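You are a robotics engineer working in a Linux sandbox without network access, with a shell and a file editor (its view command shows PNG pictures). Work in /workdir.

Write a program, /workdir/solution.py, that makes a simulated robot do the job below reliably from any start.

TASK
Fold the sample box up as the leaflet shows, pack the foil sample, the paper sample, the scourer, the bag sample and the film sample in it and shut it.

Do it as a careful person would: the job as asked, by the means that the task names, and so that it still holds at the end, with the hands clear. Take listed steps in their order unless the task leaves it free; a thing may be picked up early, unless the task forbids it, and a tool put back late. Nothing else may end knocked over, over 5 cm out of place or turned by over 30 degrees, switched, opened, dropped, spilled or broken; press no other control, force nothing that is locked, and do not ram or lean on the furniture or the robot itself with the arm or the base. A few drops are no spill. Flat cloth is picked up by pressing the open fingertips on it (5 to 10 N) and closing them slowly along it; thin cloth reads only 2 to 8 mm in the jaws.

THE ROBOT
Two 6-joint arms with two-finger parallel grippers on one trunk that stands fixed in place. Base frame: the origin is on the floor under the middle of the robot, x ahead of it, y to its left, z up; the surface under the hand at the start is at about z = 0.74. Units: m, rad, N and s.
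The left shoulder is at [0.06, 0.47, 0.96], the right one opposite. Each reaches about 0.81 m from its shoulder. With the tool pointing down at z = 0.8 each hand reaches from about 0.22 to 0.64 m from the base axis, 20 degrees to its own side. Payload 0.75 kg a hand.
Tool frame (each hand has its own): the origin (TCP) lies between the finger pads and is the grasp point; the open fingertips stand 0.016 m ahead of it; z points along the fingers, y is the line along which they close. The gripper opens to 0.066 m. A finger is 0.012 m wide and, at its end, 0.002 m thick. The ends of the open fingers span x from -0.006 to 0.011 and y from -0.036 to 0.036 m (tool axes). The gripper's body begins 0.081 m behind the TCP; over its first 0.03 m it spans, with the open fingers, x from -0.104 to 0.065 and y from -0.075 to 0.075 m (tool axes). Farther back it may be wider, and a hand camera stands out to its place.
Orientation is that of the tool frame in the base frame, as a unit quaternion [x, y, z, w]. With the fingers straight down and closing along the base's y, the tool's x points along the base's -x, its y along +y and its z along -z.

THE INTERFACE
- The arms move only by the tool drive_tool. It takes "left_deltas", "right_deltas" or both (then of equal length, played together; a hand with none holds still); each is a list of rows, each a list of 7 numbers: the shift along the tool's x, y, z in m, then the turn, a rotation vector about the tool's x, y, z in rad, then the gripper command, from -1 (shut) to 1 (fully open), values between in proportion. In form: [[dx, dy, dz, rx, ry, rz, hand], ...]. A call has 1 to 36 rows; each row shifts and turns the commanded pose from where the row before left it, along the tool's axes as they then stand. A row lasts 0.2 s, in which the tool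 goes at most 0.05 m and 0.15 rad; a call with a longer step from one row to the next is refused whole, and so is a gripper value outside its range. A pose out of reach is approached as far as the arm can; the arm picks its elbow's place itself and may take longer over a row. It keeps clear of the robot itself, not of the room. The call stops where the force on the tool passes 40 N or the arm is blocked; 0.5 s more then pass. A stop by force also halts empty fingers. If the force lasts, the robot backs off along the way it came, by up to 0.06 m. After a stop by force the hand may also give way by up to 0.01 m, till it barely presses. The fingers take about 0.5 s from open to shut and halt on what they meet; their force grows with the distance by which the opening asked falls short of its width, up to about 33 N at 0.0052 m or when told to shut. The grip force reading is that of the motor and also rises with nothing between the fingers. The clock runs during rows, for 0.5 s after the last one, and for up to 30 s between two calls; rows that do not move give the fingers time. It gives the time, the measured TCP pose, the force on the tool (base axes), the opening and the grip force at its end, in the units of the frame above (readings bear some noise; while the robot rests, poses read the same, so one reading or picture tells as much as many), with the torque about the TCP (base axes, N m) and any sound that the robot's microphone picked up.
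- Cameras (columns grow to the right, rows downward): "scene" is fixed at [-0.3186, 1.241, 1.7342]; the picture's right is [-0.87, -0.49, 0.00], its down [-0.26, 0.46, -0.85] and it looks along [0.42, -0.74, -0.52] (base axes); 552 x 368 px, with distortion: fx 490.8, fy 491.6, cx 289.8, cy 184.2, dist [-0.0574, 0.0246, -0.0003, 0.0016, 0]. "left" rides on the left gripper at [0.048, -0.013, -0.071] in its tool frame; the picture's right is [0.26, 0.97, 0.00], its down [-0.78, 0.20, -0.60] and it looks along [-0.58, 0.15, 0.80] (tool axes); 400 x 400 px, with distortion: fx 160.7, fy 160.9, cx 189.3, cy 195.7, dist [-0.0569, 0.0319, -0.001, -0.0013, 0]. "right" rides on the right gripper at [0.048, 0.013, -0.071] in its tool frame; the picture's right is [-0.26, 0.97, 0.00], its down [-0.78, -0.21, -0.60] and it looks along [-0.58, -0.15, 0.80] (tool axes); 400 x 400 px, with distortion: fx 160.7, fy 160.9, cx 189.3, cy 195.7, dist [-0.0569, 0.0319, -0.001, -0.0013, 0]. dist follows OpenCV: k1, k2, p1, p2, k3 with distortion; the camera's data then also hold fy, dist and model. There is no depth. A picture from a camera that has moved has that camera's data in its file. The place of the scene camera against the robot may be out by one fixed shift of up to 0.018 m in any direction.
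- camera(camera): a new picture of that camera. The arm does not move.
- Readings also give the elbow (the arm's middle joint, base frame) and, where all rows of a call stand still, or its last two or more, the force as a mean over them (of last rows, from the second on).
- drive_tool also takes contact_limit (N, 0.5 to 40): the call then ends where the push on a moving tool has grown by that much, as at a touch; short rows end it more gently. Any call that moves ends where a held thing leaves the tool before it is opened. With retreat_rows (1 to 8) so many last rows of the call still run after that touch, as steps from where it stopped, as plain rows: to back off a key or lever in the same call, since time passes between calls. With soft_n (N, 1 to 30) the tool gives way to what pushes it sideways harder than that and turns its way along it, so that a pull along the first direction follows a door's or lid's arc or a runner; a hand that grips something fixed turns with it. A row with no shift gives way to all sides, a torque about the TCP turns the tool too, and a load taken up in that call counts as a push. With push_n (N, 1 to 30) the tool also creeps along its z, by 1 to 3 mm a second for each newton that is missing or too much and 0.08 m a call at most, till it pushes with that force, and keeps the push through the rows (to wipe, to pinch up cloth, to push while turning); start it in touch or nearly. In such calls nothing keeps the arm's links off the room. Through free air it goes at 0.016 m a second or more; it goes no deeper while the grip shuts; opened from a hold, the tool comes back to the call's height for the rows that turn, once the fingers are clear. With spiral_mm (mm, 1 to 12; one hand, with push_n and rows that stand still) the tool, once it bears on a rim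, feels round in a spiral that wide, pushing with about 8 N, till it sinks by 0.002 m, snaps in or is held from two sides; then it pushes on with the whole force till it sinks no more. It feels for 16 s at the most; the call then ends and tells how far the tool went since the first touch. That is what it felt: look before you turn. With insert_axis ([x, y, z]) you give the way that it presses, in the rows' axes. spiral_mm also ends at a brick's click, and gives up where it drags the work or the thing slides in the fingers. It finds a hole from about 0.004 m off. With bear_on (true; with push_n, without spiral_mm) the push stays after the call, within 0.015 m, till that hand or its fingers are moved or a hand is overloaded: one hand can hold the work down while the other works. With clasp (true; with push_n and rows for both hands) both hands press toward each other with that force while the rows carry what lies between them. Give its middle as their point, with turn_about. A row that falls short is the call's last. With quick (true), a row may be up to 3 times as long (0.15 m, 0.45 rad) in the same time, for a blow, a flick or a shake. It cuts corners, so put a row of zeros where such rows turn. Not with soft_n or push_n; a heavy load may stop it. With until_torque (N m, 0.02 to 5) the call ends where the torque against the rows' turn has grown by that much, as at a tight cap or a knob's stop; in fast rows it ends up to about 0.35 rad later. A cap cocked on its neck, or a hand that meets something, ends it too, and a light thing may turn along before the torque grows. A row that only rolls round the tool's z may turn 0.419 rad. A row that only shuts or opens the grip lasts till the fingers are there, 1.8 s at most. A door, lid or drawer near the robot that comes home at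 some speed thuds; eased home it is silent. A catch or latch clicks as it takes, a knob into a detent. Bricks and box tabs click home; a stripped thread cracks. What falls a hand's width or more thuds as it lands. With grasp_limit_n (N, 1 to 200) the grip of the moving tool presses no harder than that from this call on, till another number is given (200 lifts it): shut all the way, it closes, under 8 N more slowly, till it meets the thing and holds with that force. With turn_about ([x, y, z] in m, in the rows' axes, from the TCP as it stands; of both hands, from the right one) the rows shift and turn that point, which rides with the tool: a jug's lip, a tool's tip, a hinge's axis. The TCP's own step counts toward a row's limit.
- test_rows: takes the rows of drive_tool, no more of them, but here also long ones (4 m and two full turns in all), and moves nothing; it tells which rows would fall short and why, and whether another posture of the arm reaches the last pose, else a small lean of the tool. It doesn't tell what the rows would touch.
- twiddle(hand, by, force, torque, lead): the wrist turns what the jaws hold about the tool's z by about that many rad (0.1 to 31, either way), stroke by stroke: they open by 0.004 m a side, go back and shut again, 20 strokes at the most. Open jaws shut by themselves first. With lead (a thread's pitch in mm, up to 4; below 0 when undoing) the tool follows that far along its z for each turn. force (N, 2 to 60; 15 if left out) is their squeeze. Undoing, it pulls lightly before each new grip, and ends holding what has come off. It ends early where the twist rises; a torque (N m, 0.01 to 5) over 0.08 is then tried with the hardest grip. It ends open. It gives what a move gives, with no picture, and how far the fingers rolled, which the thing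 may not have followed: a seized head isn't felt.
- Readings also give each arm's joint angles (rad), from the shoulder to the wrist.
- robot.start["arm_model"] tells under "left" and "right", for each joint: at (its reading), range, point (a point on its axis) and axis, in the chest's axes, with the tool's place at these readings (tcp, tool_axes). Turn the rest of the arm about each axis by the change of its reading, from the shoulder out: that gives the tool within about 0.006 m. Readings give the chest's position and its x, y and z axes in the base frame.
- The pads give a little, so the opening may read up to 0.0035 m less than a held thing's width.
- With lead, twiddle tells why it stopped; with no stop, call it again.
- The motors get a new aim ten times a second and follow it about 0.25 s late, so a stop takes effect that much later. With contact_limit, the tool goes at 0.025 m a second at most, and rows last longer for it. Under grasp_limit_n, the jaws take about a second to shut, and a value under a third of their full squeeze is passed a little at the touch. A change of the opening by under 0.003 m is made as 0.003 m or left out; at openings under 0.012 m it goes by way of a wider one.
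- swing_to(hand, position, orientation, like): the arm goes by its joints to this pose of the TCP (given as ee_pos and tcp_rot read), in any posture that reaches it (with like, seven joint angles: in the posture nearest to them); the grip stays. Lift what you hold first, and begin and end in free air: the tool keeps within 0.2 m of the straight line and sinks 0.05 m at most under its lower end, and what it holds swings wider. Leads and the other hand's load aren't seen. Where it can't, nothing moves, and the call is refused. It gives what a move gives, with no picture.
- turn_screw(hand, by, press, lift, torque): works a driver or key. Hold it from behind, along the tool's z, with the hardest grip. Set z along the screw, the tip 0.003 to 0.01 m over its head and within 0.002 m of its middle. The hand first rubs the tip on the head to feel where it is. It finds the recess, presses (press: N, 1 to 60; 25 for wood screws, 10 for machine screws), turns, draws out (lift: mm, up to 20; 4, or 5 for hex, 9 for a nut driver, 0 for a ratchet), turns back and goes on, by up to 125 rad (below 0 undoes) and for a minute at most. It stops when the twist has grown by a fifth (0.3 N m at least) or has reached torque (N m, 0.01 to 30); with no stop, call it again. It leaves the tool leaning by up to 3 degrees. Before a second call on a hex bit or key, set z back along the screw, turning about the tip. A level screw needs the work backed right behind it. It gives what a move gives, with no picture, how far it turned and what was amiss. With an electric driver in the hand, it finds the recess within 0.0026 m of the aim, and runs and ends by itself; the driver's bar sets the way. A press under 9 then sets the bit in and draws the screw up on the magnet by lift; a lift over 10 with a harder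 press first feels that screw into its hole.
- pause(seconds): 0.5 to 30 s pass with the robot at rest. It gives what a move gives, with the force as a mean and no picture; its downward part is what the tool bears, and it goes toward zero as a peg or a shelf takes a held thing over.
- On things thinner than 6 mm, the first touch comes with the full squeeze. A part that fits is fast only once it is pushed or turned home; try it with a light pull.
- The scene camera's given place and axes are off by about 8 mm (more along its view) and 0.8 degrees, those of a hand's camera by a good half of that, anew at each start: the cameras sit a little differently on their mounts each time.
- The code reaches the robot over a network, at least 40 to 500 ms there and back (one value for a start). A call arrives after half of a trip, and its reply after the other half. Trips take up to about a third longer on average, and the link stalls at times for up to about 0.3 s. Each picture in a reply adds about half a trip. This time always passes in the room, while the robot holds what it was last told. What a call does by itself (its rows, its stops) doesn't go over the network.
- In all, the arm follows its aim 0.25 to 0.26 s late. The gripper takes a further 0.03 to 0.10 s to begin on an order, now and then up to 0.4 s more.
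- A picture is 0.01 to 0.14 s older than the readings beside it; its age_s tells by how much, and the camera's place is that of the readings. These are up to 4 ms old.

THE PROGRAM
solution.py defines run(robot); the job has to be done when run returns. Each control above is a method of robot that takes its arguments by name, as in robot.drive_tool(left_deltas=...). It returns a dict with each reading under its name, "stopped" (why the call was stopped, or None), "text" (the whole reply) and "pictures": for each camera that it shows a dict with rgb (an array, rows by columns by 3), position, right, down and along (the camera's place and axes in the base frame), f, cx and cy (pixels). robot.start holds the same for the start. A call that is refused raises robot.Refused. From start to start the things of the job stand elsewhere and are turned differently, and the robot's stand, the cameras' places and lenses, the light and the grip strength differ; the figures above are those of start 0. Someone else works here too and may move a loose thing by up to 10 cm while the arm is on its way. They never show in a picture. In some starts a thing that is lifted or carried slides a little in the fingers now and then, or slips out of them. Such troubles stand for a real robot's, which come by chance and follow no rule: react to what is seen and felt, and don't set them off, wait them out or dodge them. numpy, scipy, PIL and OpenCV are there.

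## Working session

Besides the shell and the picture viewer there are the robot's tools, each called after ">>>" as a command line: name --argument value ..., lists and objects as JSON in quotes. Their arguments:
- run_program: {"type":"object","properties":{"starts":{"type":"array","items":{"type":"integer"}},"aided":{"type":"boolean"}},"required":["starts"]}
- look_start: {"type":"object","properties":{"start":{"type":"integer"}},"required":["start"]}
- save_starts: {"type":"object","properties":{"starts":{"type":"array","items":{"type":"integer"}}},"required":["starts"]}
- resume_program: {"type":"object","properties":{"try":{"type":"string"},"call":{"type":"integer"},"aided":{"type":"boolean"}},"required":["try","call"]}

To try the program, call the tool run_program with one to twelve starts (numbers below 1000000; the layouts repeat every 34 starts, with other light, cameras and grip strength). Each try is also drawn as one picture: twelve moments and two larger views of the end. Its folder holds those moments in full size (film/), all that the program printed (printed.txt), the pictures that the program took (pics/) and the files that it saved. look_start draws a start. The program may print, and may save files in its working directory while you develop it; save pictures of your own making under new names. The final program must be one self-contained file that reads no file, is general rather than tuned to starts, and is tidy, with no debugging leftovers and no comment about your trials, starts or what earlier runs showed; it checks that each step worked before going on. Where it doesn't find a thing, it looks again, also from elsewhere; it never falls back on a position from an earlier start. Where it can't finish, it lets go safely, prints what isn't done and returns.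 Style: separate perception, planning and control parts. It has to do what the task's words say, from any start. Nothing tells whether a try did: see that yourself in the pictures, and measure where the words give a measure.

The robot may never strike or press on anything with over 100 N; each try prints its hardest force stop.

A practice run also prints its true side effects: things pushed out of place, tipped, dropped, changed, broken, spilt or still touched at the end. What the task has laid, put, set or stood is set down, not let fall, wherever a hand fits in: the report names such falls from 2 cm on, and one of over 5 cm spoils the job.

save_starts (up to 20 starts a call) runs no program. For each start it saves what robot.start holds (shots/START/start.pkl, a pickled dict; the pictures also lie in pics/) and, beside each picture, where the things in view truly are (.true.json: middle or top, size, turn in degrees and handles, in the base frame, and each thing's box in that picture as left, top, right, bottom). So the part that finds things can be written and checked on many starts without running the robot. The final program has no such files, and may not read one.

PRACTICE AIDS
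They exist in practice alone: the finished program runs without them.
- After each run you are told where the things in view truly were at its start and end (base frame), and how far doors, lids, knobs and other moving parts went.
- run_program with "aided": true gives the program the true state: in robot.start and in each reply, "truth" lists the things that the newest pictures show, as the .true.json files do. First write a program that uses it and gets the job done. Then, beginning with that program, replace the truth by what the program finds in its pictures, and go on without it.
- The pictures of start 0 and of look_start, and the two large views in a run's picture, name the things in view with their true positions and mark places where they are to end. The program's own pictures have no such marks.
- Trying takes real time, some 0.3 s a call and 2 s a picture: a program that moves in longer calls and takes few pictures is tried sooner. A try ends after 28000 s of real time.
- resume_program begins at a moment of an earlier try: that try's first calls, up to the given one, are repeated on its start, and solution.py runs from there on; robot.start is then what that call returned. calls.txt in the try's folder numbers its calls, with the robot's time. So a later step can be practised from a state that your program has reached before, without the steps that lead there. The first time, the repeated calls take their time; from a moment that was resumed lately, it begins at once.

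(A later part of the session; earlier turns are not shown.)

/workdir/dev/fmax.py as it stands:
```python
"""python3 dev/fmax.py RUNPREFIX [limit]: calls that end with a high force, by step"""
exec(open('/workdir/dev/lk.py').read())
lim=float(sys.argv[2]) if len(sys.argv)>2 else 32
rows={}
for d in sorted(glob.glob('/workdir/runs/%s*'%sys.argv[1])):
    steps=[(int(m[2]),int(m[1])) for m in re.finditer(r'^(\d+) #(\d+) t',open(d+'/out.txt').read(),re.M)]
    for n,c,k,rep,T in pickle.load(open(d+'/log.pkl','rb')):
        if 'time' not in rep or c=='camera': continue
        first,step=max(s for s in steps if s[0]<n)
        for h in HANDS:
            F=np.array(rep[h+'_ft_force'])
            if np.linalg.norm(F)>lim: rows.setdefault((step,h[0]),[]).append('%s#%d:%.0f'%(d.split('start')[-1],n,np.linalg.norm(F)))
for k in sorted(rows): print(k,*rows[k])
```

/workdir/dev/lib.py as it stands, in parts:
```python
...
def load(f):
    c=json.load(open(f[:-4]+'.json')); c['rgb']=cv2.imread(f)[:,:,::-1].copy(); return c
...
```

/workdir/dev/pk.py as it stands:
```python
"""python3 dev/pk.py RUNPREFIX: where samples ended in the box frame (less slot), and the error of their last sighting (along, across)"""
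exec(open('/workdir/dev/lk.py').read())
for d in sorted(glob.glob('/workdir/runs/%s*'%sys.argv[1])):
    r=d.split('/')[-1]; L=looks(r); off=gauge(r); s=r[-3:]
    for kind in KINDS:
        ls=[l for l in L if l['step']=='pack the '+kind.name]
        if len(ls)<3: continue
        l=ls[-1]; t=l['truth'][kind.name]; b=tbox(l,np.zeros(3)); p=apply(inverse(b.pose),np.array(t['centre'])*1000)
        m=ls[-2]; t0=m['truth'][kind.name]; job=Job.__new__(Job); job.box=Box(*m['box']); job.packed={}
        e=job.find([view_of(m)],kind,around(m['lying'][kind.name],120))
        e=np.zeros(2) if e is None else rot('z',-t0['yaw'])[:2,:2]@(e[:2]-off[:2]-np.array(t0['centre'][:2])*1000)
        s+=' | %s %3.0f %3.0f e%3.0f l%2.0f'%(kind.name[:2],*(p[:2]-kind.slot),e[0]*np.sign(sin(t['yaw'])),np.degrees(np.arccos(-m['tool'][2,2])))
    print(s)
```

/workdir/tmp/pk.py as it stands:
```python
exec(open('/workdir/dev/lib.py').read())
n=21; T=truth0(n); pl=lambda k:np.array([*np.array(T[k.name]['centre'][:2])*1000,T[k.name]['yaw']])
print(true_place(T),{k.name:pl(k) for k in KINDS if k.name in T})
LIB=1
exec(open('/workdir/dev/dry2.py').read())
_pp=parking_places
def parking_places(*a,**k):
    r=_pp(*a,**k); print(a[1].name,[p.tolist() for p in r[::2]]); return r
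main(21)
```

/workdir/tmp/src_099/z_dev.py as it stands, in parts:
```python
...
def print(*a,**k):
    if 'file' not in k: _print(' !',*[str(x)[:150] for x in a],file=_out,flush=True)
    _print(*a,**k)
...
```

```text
truly, at the start (base frame, m): sample box middle [0.42, -0.022, 0.741], turned 171.0 degrees; foil sample middle [0.388, 0.267, 0.751], turned -72.0 degrees; sample box inside top [0.42, -0.023, 0.743], turned 171.0 degrees; paper sample middle [0.537, 0.336, 0.751], turned 48.0 degrees; scourer middle [0.484, -0.537, 0.751], turned -53.0 degrees; bag sample middle [0.371, -0.419, 0.753], turned 10.0 degrees; film sample middle [0.563, -0.407, 0.753], turned 13.0 degrees; sample box lid flap middle [0.37, -0.353, 0.741], turned to 0.0 degrees (shut 90.0, open 0.0); sample box lid middle [0.386, -0.247, 0.741], turned to 0.0 degrees (shut 90.0, open 0.0); sample box right front ear middle [0.302, 0.112, 0.741], turned to -0.0 degrees (shut 90.0, open 0.0); sample box right lid wing middle [0.261, -0.232, 0.741], turned to 0.0 degrees (shut 90.0, open 0.0); sample box right side middle [0.285, -0.001, 0.741], turned to 0.0 degrees (shut 90.0, open 0.0); sample box front wall middle [0.437, 0.094, 0.741], turned to -0.0 degrees (shut 90.0, open 0.0); sample box wall top middle [0.442, 0.124, 0.741], turned to -0.0 degrees (shut 90.0, open 0.0); sample box left lid wing middle [0.51, -0.27, 0.741], turned to 0.0 degrees (shut 90.0, open 0.0); sample box inner wall middle [0.446, 0.154, 0.741], turned to -0.0 degrees (shut 90.0, open 0.0)
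truly, at the end (base frame, m): sample box middle [0.394, 0.032, 0.741], turned 179.0 degrees; foil sample middle [0.46, 0.017, 0.754], turned 90.0 degrees; sample box inside top [0.394, 0.03, 0.743], turned 179.0 degrees; paper sample middle [0.413, 0.018, 0.754], turned 89.0 degrees; sample box wall top middle [0.395, 0.118, 0.797], turned to 78.8 degrees (shut 90.0, open 0.0); sample box front wall middle [0.395, 0.121, 0.769], turned to 89.7 degrees (shut 90.0, open 0.0); sample box inner wall middle [0.395, 0.115, 0.771], turned to 101.5 degrees (shut 90.0, open 0.0); sample box back wall middle [0.393, -0.058, 0.769], turned to 87.7 degrees (shut 90.0, open 0.0); sample box right back ear middle [0.313, -0.053, 0.769], turned to 89.5 degrees (shut 90.0, open 0.0); sample box lid middle [0.394, 0.025, 0.796], turned to 92.8 degrees (shut 90.0, open 0.0); sample box left back ear middle [0.473, -0.055, 0.769], turned to 89.5 degrees (shut 90.0, open 0.0); sample box right lid wing middle [0.29, 0.029, 0.774], turned to 89.8 degrees (shut 90.0, open 0.0); sample box right side middle [0.285, 0.033, 0.769], turned to 89.7 degrees (shut 90.0, open 0.0); sample box left side middle [0.504, 0.031, 0.769], turned to 89.4 degrees (shut 90.0, open 0.0); guide bar middle [0.589, 0.619, 0.751], turned 0.0 degrees
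truly, parts that move: sample box lid flap turns from 90 (shut) to 0 (open) degrees: 0 at the start, 0 to 111.1 on the way, 85.7 at the end; sample box lid turns from 90 (shut) to 0 (open) degrees: 0 at the start, -1.2 to 92.8 on the way, 92.8 at the end; sample box right front ear turns from 90 (shut) to 0 (open) degrees: -0 at the start, -75.1 to 172 on the way, 89.6 at the end; sample box right lid wing turns from 90 (shut) to 0 (open) degrees: 0 at the start, 0 to 170.3 on the way, 89.8 at the end; sample box right side turns from 90 (shut) to 0 (open) degrees: 0 at the start, 0 to 160.6 on the way, 89.7 at the end; sample box front wall turns from 90 (shut) to 0 (open) degrees: -0 at the start, -0.1 to 90.6 on the way, 89.7 at the end; sample box wall top turns from 90 (shut) to 0 (open) degrees: -0 at the start, -0.5 to 82.5 on the way, 78.8 at the end; sample box left lid wing turns from 90 (shut) to 0 (open) degrees: 0 at the start, 0 to 172 on the way, 89.3 at the end

start 112: the program ran to its end; ended at 1030 s after 669 calls; force stops 0; side effects: none; picture: runs/099_start112/film.png
truly, at the start (base frame, m): sample box middle [0.441, 0.032, 0.741], turned -176.0 degrees; foil sample middle [0.368, 0.314, 0.751], turned 165.0 degrees; sample box inside top [0.441, 0.03, 0.743], turned -176.0 degrees; paper sample middle [0.55, 0.291, 0.751], turned -37.0 degrees; scourer middle [0.399, -0.509, 0.751], turned 163.0 degrees; bag sample middle [0.343, -0.37, 0.753], turned -2.0 degrees; film sample middle [0.518, -0.391, 0.753], turned 6.0 degrees; sample box lid flap middle [0.466, -0.302, 0.741], turned to 0.0 degrees (shut 90.0, open 0.0); sample box lid middle [0.458, -0.196, 0.741], turned to 0.0 degrees (shut 90.0, open 0.0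); sample box right side middle [0.305, 0.022, 0.741], turned to 0.0 degrees (shut 90.0, open 0.0); sample box right lid wing middle [0.333, -0.208, 0.741], turned to 0.0 degrees (shut 90.0, open 0.0); sample box right front ear middle [0.296, 0.137, 0.741], turned to -0.0 degrees (shut 90.0, open 0.0); sample box left lid wing middle [0.584, -0.19, 0.741], turned to 0.0 degrees (shut 90.0, open 0.0); sample box front wall middle [0.432, 0.149, 0.741], turned to -0.0 degrees (shut 90.0, open 0.0); sample box wall top middle [0.43, 0.179, 0.741], turned to -0.0 degrees (shut 90.0, open 0.0); sample box right back ear middle [0.313, -0.093, 0.741], turned to 0.0 degrees (shut 90.0, open 0.0)
truly, at the end (base frame, m): sample box middle [0.399, 0.031, 0.741], turned -180.0 degrees; foil sample middle [0.463, 0.024, 0.754], turned -90.0 degrees; sample box inside top [0.399, 0.029, 0.743], turned -180.0 degrees; paper sample middle [0.416, 0.023, 0.754], turned 91.0 degrees; sample box wall top middle [0.398, 0.117, 0.797], turned to 82.3 degrees (shut 90.0, open 0.0); sample box front wall middle [0.398, 0.12, 0.769], turned to 89.6 degrees (shut 90.0, open 0.0); sample box inner wall middle [0.398, 0.114, 0.77], turned to 98.0 degrees (shut 90.0, open 0.0); sample box lid flap middle [0.398, 0.109, 0.772], turned to 85.7 degrees (shut 90.0, open 0.0); sample box back wall middle [0.399, -0.059, 0.769], turned to 87.7 degrees (shut 90.0, open 0.0); sample box right back ear middle [0.319, -0.055, 0.769], turned to 89.5 degrees (shut 90.0, open 0.0); sample box lid middle [0.399, 0.024, 0.796], turned to 92.8 degrees (shut 90.0, open 0.0); sample box left back ear middle [0.479, -0.055, 0.769], turned to 89.5 degrees (shut 90.0, open 0.0); sample box right lid wing middle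 [0.294, 0.027, 0.774], turned to 88.1 degrees (shut 90.0, open 0.0); sample box right side middle [0.29, 0.031, 0.769], turned to 89.8 degrees (shut 90.0, open 0.0); sample box left lid wing middle [0.504, 0.028, 0.774], turned to 88.1 degrees (shut 90.0, open 0.0); sample box left side middle [0.508, 0.032, 0.769], turned to 89.9 degrees (shut 90.0, open 0.0)
truly, parts that move: sample box lid flap turns from 90 (shut) to 0 (open) degrees: 0 at the start, 0 to 109.5 on the way, 85.7 at the end; sample box lid turns from 90 (shut) to 0 (open) degrees: 0 at the start, -2.6 to 92.8 on the way, 92.8 at the end; sample box right side turns from 90 (shut) to 0 (open) degrees: 0 at the start, 0 to 160 on the way, 89.8 at the end; sample box right lid wing turns from 90 (shut) to 0 (open) degrees: 0 at the start, 0 to 169.4 on the way, 88.1 at the end; sample box right front ear turns from 90 (shut) to 0 (open) degrees: -0 at the start, -74.8 to 172 on the way, 89.6 at the end; sample box left lid wing turns from 90 (shut) to 0 (open) degrees: 0 at the start, 0 to 172 on the way, 88.1 at the end; sample box front wall turns from 90 (shut) to 0 (open) degrees: -0 at the start, -0.1 to 90.5 on the way, 89.6 at the end; sample box wall top turns from 90 (shut) to 0 (open) degrees: -0 at the start, -0.2 to 85.3 on the way, 82.3 at the end

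start 116: the program ran to its end; ended at 1009 s after 671 calls; force stops 0; side effects: none; picture: runs/099_start116/film.png
truly, at the start (base frame, m): sample box middle [0.349, -0.032, 0.741], turned -161.0 degrees; foil sample middle [0.655, 0.224, 0.751], turned 69.0 degrees; sample box inside top [0.349, -0.034, 0.743], turned -161.0 degrees; paper sample middle [0.396, 0.402, 0.751], turned -28.0 degrees; scourer middle [0.436, -0.463, 0.751], turned 99.0 degrees; bag sample middle [0.281, -0.409, 0.753], turned -23.0 degrees; film sample middle [0.612, -0.38, 0.753], turned 26.0 degrees; sample box front wall middle [0.311, 0.079, 0.741], turned to -0.0 degrees (shut 90.0, open 0.0); sample box wall top middle [0.301, 0.108, 0.741], turned to -0.0 degrees (shut 90.0, open 0.0); sample box inner wall middle [0.291, 0.136, 0.741], turned to -0.0 degrees (shut 90.0, open 0.0); sample box left front ear middle [0.44, 0.121, 0.741], turned to -0.0 degrees (shut 90.0, open 0.0); sample box lid middle [0.423, -0.248, 0.741], turned to 0.0 degrees (shut 90.0, open 0.0); sample box back wall middle [0.387, -0.142, 0.741], turned to -0.0 degrees (shut 90.0, open 0.0); sample box left side middle [0.478, 0.013, 0.741], turned to 0.0 degrees (shut 90.0, open 0.0); sample box right lid wing middle [0.305, -0.292, 0.741], turned to 0.0 degrees (shut 90.0, open 0.0); sample box right front ear middle [0.182, 0.032, 0.741], turned to -0.0 degrees (shut 90.0, open 0.0)
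truly, at the end (base frame, m): sample box middle [0.389, 0.031, 0.741], turned 180.0 degrees; foil sample middle [0.454, 0.017, 0.754], turned 89.0 degrees; sample box inside top [0.389, 0.029, 0.743], turned 180.0 degrees; paper sample middle [0.409, 0.015, 0.754], turned 89.0 degrees; sample box wall top middle [0.39, 0.116, 0.797], turned to 78.8 degrees (shut 90.0, open 0.0); sample box front wall middle [0.39, 0.12, 0.769], turned to 89.7 degrees (shut 90.0, open 0.0); sample box inner wall middle [0.39, 0.113, 0.771], turned to 101.5 degrees (shut 90.0, open 0.0); sample box back wall middle [0.389, -0.06, 0.769], turned to 87.7 degrees (shut 90.0, open 0.0); sample box right back ear middle [0.309, -0.055, 0.769], turned to 89.8 degrees (shut 90.0, open 0.0); sample box lid middle [0.389, 0.023, 0.796], turned to 92.8 degrees (shut 90.0, open 0.0); sample box left back ear middle [0.469, -0.056, 0.769], turned to 89.7 degrees (shut 90.0, open 0.0); sample box right lid wing middle [0.284, 0.027, 0.774], turned to 88.1 degrees (shut 90.0, open 0.0); sample box right side middle [0.28, 0.031, 0.769], turned to 89.4 degrees (shut 90.0, open 0.0); sample box left lid wing middle [0.494, 0.026, 0.774], turned to 88.1 degrees (shut 90.0, open 0.0); sample box left side middle [0.499, 0.03, 0.769], turned to 89.4 degrees (shut 90.0, open 0.0); guide bar middle [0.539, 0.619, 0.751], turned 0.0 degrees
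truly, parts that move: sample box front wall turns from 90 (shut) to 0 (open) degrees: -0 at the start, -0.1 to 90.5 on the way, 89.7 at the end; sample box wall top turns from 90 (shut) to 0 (open) degrees: -0 at the start, -0.2 to 81 on the way, 78.8 at the end; sample box inner wall turns from 90 (shut) to 0 (open) degrees: -0 at the start, -0.1 to 125.4 on the way, 101.5 at the end; sample box left front ear turns from 90 (shut) to 0 (open) degrees: -0 at the start, -50.9 to 172 on the way, 89.6 at the end; sample box lid turns from 90 (shut) to 0 (open) degrees: 0 at the start, -1.3 to 92.8 on the way, 92.8 at the end; sample box back wall turns from 90 (shut) to 0 (open) degrees: -0 at the start, -0.1 to 90.5 on the way, 87.7 at the end; sample box left side turns from 90 (shut) to 0 (open) degrees: 0 at the start, 0 to 153.5 on the way, 89.4 at the end; sample box right lid wing turns from 90 (shut) to 0 (open) degrees: 0 at the start, 0 to 167.6 on the way, 88.1 at the end
```

```bash
cd /workdir && ls && ls runs | tail -15 && wc -l src/*.py && cat tmp/sides.py
```

```text
dev
mk.sh
pics
rep.sh
runs
shots
solution.py
src
start0
tmp
096_start80
097_start61
098_start61
099_start103
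099_start108
099_start112
099_start116
099_start51
099_start57
099_start64
099_start65
099_start66
099_start67
099_start75
099_start80
   118 src/a_geometry.py
   214 src/b_models.py
   298 src/c_perception.py
   218 src/d_planning.py
   219 src/e_control.py
   415 src/e_moves.py
    41 src/e_moves2.py
   489 src/f_job.py
    82 src/z_dev.py
  2094 total
import pickle,glob,sys,numpy as np,re
for d in sorted(glob.glob('runs/09[456]_*')):
    try: log=pickle.load(open(d+'/log.pkl','rb'))
    except Exception as e: continue
    out=open(d+'/out.txt').read()
    st={int(m[1]):int(m[2]) for m in re.finditer(r'^(\d+) #(\d+) t',out,re.M)}
    def at(n,name):
        e=[l for l in log if l[0]<=n][-1][4].get(name,{}); return e.get('now',np.nan)
    def mx(name): return max(l[4].get(name,{}).get('now',0) for l in log)
    s=''
    for name,k in (('left side',5),('right side',8)):
        s+=' | %s max %.0f rest %.1f @9 %.1f @11 %.1f @20 %.1f'%(name[0],mx(name),at(st.get(k,0) or 1,name),at(st.get(9,1),name),at(st.get(11,1),name),at(st.get(20,1)+4,name))
    s+=' | wings %.1f %.1f'%(at(st.get(20,1)+4,'left lid wing'),at(st.get(20,1)+4,'right lid wing'))
    print(d[5:8],d[14:],s)
```

```bash
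cd /workdir && ls runs/099_start57 && tail -40 runs/099_start57/out.txt; grep STOP runs/099_*/out.txt
```

```text
calls.txt
film
film.png
log.pkl
looks.pkl
out.txt
pics
printed.txt
solution.py
state_106.pkl
state_164.pkl
state_193.pkl
state_227.pkl
state_285.pkl
state_328.pkl
state_413.pkl
state_42.pkl
state_429.pkl
state_515.pkl
state_53.pkl
state_535.pkl
state_554.pkl
state_573.pkl
state_592.pkl
state_612.pkl
state_631.pkl
state_652.pkl
state_689.pkl
state_69.pkl
9 #285 t430 raise the front wall
  #305 t460 [415.9, 20.0, -3.2] e(-6 -1 -0.2) a0.99 iw=16/15
  #318 t483 [418.1, 20.3, -3.3] e(-5 -2 -0.3) a0.91 iw=61/58
  #328 t499 [418.5, 20.4, -3.6] e(-5 -1 -0.6) a0.95 fw=23/22 iw=59/59
10 #328 t499 roll the inner wall over and latch it
  #338 STOP stopped in row 3 (left hand): the held thing left the tool; the commanded pose is now the measured one
  #372 latch_front_wall 
  #377 t576 [423.7, 10.8, -2.2] e(-5 -1 -0.2) a0.98 fw=52/52 iw=80/76
  #402 heard: click, click
  #408 latch_front_wall 
  #413 t634 [421.8, 4.9, -2.4] e(-7 -1 -0.4) a0.99 fw=84/90 ~wt=90/81 ~iw=90/98
11 #413 t634 place the box for its lid
  #417 t638 [421.6, 5.0, -2.5] e(-7 -1 -0.5) a0.99 ~wt=90/81 ~iw=90/98
  #429 t657 [421.3, 29.5, -2.8] e(-7 -2 0.2) a0.99 ~wt=90/78 ~iw=90/101
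12 #429 t657 crease the lid's wings and flap
  #445 t686 [420.9, 27.9, -2.3] e(-7 -2 -0.3) a0.99 ~wt=90/78 nw=13/13
  #461 t710 [417.2, 28.0, -3.5] e(-7 -2 -0.5) a0.99 ~wt=90/78 fw=11/12
  #478 t736 [416.8, 27.2, -3.6] e(-7 -3 -0.6) a0.99 ~wt=90/78 ~iw=90/101 f=13/12
  #494 t764 [418.9, 28.6, -1.8] e(-7 -2 0.2) a0.97 ~iw=90/101 nw=102/90
  #505 t788 [418.9, 29.1, -3.4] e(-7 -1 -0.4) a0.96 ~iw=90/101 fw=86/89 ~nw=102/90
  #515 t804 [415.9, 29.3, -2.3] e(-9 -3 -0.3) a0.93 ~iw=90/101 f=59/54 ~nw=102/90
13 #515 t804 raise the back wall
  #535 t839 [419.4, 32.3, -4.2] e(-6 -1 -1.2) a0.96 ~wt=90/78 ~iw=90/101 bw=16/16
14 #535 t839 place the box for packing
  #542 t848 [417.7, 32.1, -3.1] e(-7 -1 -0.1) a0.99 ~wt=90/78 ~iw=90/101 ~f=59/54 ~nw=102/89
  #554 t868 [391.5, 30.5, 0.2] e(-7 -1 0.2) a0.99 ~wt=90/75 ~iw=90/104 ~f=59/54 ~nw=102/89
15 #554 t868 pack the foil sample
  #563 pick_up foil sample  g33.0
16 #573 t901 pack the paper sample
  #582 pick_up paper sample  g33.3
17 #592 t934 pack the scourer
  #602 pick_up scourer  g41.1
18 #612 t972 pack the bag sample
  #621 pick_up bag sample  g25.2
19 #631 t1009 pack the film sample
  #641 pick_up film sample  g25.5
20 #652 t1057 shut the lid
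  #656 t1062 [392.1, 29.4, -0.2] e(-7 -2 -1.2) a0.98 ~wt=90/75 ~iw=90/104 ~nw=102/89
  #688 t1114 [391.4, 31.4, 0.3] e(-7 -2 0.3) a0.98 ~wt=90/77 ~iw=90/104 bw=86/88 ld=92/93 f=88/54
end #689 t1116 fw=90 wt=77 iw=104 bw=88 ld=93 f=54 fs=91 ffe=90 fbe=90 fw=89 ns=90 nfe=90 nbe=90 nw=89
runs/099_start103/out.txt:  #96 STOP stopped in row 1 (left hand): the held thing left the tool; the commanded pose is now the measured one
runs/099_start108/out.txt:  #152 STOP stopped in row 3 (left hand): the held thing left the tool; the commanded pose is now the measured one
runs/099_start108/out.txt:  #413 STOP stopped in row 3 (left hand): the held thing left the tool; the commanded pose is now the measured one
runs/099_start116/out.txt:  #367 STOP stopped in row 3 (left hand): the held thing left the tool; the commanded pose is now the measured one
runs/099_start51/out.txt:  #375 STOP stopped in row 3 (left hand): the held thing left the tool; the commanded pose is now the measured one
runs/099_start57/out.txt:  #338 STOP stopped in row 3 (left hand): the held thing left the tool; the commanded pose is now the measured one
runs/099_start64/out.txt:  #167 STOP stopped in row 7 (left hand): the held thing left the tool; the commanded pose is now the measured one
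runs/099_start64/out.txt:  #201 STOP stopped in row 7 (right hand): the held thing left the tool; the commanded pose is now the measured one
runs/099_start65/out.txt:  #80 STOP stopped in row 3 (left hand): the held thing left the tool; the commanded pose is now the measured one
runs/099_start65/out.txt:  #325 STOP stopped in row 3 (left hand): the held thing left the tool; the commanded pose is now the measured one
runs/099_start65/out.txt:  #326 STOP stopped in row 1 (left hand): the held thing left the tool; the commanded pose is now the measured one
runs/099_start65/out.txt:  #327 STOP stopped in row 1 (left hand): the held thing left the tool; the commanded pose is now the measured one
runs/099_start65/out.txt:  #329 STOP stopped in row 1 (left hand): the held thing left the tool; the commanded pose is now the measured one
runs/099_start75/out.txt:  #200 STOP stopped in row 7 (right hand): the held thing left the tool; the commanded pose is now the measured one
runs/099_start75/out.txt:  #201 STOP stopped in row 1 (right hand): the held thing left the tool; the commanded pose is now the measured one
runs/099_start75/out.txt:  #397 STOP stopped in row 3 (left hand): the held thing left the tool; the commanded pose is now the measured one
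runs/099_start80/out.txt:  #356 STOP stopped in row 3 (left hand): the held thing left the tool; the commanded pose is now the measured one
```

View /workdir/runs/099_start57/film.png

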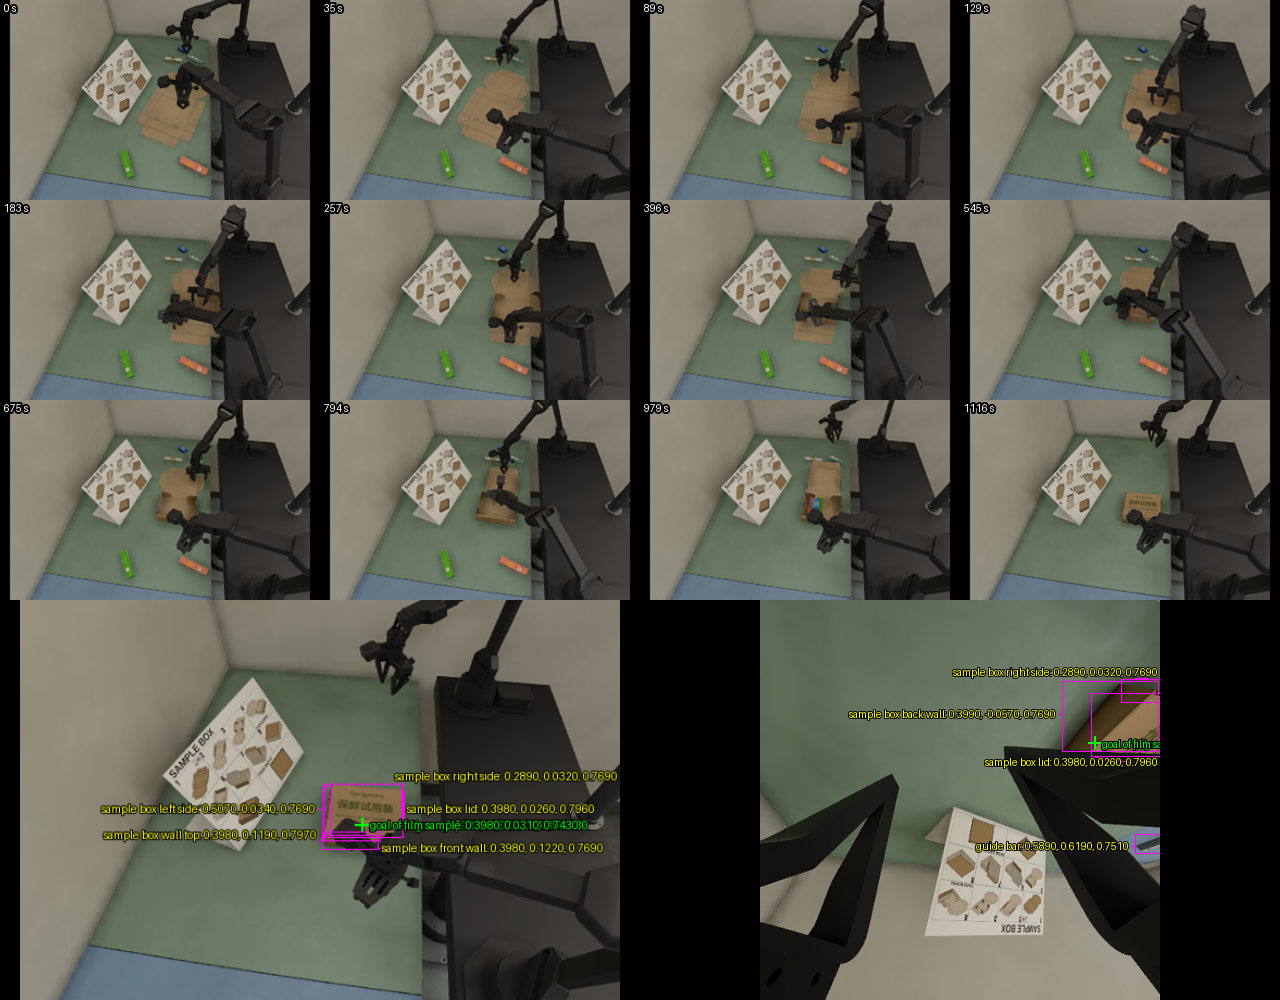

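```bash
cd /workdir && sed -i 's/09\[456\]_\*/099_*/' tmp/sides.py && python3 tmp/sides.py; python3 dev/pk.py 099; python3 dev/fmax.py 099 33; tail -qn1 runs/099_*/out.txt
```

```text
099 103  | l max 160 rest 88.2 @9 88.7 @11 90.6 @20 90.6 | r max 161 rest 83.3 @9 84.3 @11 89.5 @20 89.4 | wings 88.3 88.8
099 108  | l max 156 rest 88.7 @9 89.2 @11 89.8 @20 89.8 | r max 161 rest 84.0 @9 84.9 @11 89.7 @20 89.7 | wings 89.5 89.8
099 112  | l max 160 rest 88.8 @9 89.3 @11 89.9 @20 89.9 | r max 160 rest 85.4 @9 86.4 @11 89.8 @20 89.8 | wings 88.6 87.6
099 116  | l max 154 rest 87.9 @9 88.4 @11 88.8 @20 88.8 | r max 160 rest 82.1 @9 83.0 @11 88.8 @20 88.8 | wings 87.8 85.6
099 51  | l max 159 rest 88.0 @9 88.5 @11 89.0 @20 88.9 | r max 160 rest 82.9 @9 83.8 @11 89.0 @20 88.9 | wings 88.3 89.6
099 57  | l max 159 rest 88.5 @9 88.9 @11 90.7 @20 90.7 | r max 160 rest 86.4 @9 87.3 @11 90.2 @20 90.0 | wings 89.2 89.3
099 64  | l max 156 rest 88.9 @9 88.8 @11 90.4 @20 90.4 | r max 160 rest 85.3 @9 86.2 @11 89.7 @20 89.6 | wings 90.1 88.7
099 65  | l max 159 rest 88.2 @9 88.6 @11 90.0 @20 90.0 | r max 161 rest 83.7 @9 84.6 @11 89.9 @20 89.7 | wings 89.1 90.2
099 66  | l max 160 rest 89.8 @9 90.0 @11 89.9 @20 89.8 | r max 161 rest 83.8 @9 84.7 @11 89.8 @20 89.8 | wings 88.6 89.8
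099 67  | l max 160 rest 89.8 @9 90.3 @11 90.0 @20 89.9 | r max 160 rest 82.6 @9 83.5 @11 89.8 @20 89.6 | wings 89.0 89.9
099 75  | l max 160 rest 91.0 @9 87.8 @11 90.0 @20 90.0 | r max 160 rest 84.2 @9 85.1 @11 89.9 @20 89.7 | wings 89.7 84.9
099 80  | l max 160 rest 88.8 @9 89.3 @11 88.8 @20 88.8 | r max 159 rest 81.8 @9 82.5 @11 88.8 @20 88.8 | wings 88.5 90.1
103 | fo  -1  -1 e  0 l18 | pa  -2   6 e -5 l18 | sc  -1   0 e  0 l30 | ba  -1   0 e -1 l12 | fi  -1   3 e -2 l 6
108 | fo   2  -7 e -1 l18 | pa   1   1 e -1 l12 | sc  -2  -2 e  2 l30 | ba   0   5 e -3 l12 | fi   0   2 e -4 l 6
112 | fo  -1   2 e  0 l18 | pa  -2   6 e -0 l12 | sc  -1   1 e  2 l30 | ba  -3  -7 e  5 l12 | fi  -4   3 e -0 l 6
116 | fo   1  -3 e  0 l18 | pa   1  -1 e -3 l12 | sc  -2  -4 e  1 l30 | ba  -2  -1 e -4 l11 | fi  -2   2 e -1 l12
t51 | fo  -1   1 e  2 l18 | pa  -1   1 e  1 l12 | sc  -2   0 e  3 l30 | ba  -2   1 e  3 l12 | fi  -2   1 e  3 l 6
t57 | fo  -1   2 e  1 l18 | pa  -2   2 e -3 l18 | sc  -2   1 e  4 l30 | ba  -2   1 e -0 l12 | fi  -4   3 e -4 l 6
t64 | fo   0  -2 e  0 l18 | pa  -2  -1 e -1 l18 | sc  -5   1 e  0 l30 | ba  -7   1 e -3 l12 | fi  -3   1 e -2 l12
t65 | fo  -2   0 e  0 l18 | pa  -3   0 e  1 l12 | sc  -1   1 e -0 l18 | ba   0   2 e -1 l18 | fi  -3  -2 e -1 l18
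t66 | fo   2  -3 e  3 l18 | pa  -1  -0 e  4 l12 | sc  -1   3 e 14 l30 | ba  -2  -3 e 10 l12 | fi  -0   0 e 10 l12
t67 | fo   0   0 e -3 l18 | pa   1  -2 e  2 l12 | sc  -1   1 e  3 l30 | ba  -2   2 e  2 l12 | fi  -3   0 e -3 l12
t75 | fo  -2   1 e -2 l18 | pa  -5   6 e -2 l12 | sc  -4   3 e  2 l18 | ba  -3   7 e -0 l12 | fi  -2   4 e -0 l12
t80 | fo  -1   3 e -4 l18 | pa  -3   1 e  1 l12 | sc  -1   3 e  6 l36 | ba  -4   0 e -9 l12 | fi  -4   5 e -9 l12
(4, 'l') 103#121:33 108#113:34 108#114:33 108#132:33 108#147:35 112#113:34 116#105:34 116#108:34 57#70:33 57#74:37 57#75:35 65#73:33 66#145:33 75#110:34 75#114:35 75#115:34 75#117:34 80#90:35 80#94:37 80#95:37
(5, 'r') 103#190:34 103#194:34 112#182:33 112#186:35 51#182:35 64#185:35 64#189:34 67#196:37 67#197:33 75#184:34 75#188:34 80#163:36 80#167:33
(9, 'l') 103#345:34 116#329:35 51#337:34 57#299:35 66#402:34 80#317:33 80#318:37
(10, 'l') 108#433:35 57#358:37 75#400:34
(10, 'r') 103#411:34 108#428:34 108#431:34 108#432:35 108#433:35 108#437:34 57#357:34 57#358:35 57#362:34 57#363:33 57#367:33 65#345:33 67#404:37 67#405:37
(12, 'r') 75#477:33 75#478:33 80#423:33
(13, 'r') 116#508:35 64#535:33 67#531:37 80#499:35
end #740 t1104 fw=90 wt=87 iw=94 bw=88 ld=93 f=86 fs=90 ffe=90 fbe=90 fw=88 ns=89 nfe=90 nbe=90 nw=89
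end #730 t1228 fw=90 wt=79 iw=102 bw=88 ld=93 f=86 fs=89 ffe=90 fbe=90 fw=89 ns=90 nfe=90 nbe=90 nw=90
end #669 t1030 fw=90 wt=82 iw=98 bw=88 ld=93 f=86 fs=90 ffe=90 fbe=90 fw=88 ns=90 nfe=90 nbe=90 nw=88
end #671 t1009 fw=90 wt=79 iw=102 bw=88 ld=93 f=86 fs=89 ffe=90 fbe=90 fw=88 ns=89 nfe=90 nbe=90 nw=88
end #676 t1042 fw=90 wt=81 iw=99 bw=88 ld=93 f=86 fs=89 ffe=90 fbe=90 fw=88 ns=89 nfe=90 nbe=90 nw=90
end #689 t1116 fw=90 wt=77 iw=104 bw=88 ld=93 f=54 fs=91 ffe=90 fbe=90 fw=89 ns=90 nfe=90 nbe=90 nw=89
end #696 t1330 fw=90 wt=82 iw=98 bw=88 ld=93 f=86 fs=90 ffe=90 fbe=90 fw=90 ns=90 nfe=90 nbe=90 nw=88
end #634 t1093 fw=90 wt=78 iw=102 bw=88 ld=93 f=86 fs=90 ffe=90 fbe=90 fw=89 ns=90 nfe=90 nbe=90 nw=90
end #802 t1302 fw=90 wt=81 iw=100 bw=88 ld=93 f=86 fs=90 ffe=90 fbe=90 fw=88 ns=90 nfe=90 nbe=90 nw=89
end #698 t1133 fw=90 wt=82 iw=98 bw=88 ld=94 f=84 fs=90 ffe=90 fbe=90 fw=89 ns=90 nfe=90 nbe=90 nw=90
end #712 t1239 fw=90 wt=80 iw=100 bw=88 ld=93 f=86 fs=90 ffe=90 fbe=90 fw=90 ns=90 nfe=90 nbe=90 nw=88
end #662 t1003 fw=90 wt=79 iw=102 bw=89 ld=92 f=87 fs=89 ffe=90 fbe=90 fw=88 ns=89 nfe=90 nbe=90 nw=90
```

```bash
cd /workdir && ls runs/099_start57/pics | grep png | tail -12; ls runs/099_start57/film; python3 - <<'E'
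import pickle
log=pickle.load(open('runs/099_start57/log.pkl','rb'))
prev=None
for l in log:
    k=[k for k in l[4] if 'flap' in k]
    v=l[4][k[0]].get('now') if k else None
    if v!=prev: print(l[0],v); prev=v
E
```

```text
653_right.png
668_right.png
671_right.png
673_right.png
688_right.png
691_right.png
693_right.png
710_right.png
712_right.png
714_right.png
745_right.png
747_right.png
00_0s.png
01_35s.png
02_89s.png
03_129s.png
04_183s.png
05_257s.png
06_396s.png
07_545s.png
08_675s.png
09_794s.png
10_979s.png
11_1116s.png
1 0.0
469 0.3
470 22.5
471 12.3
509 48.5
510 109.1
511 54.0
552 53.9
```

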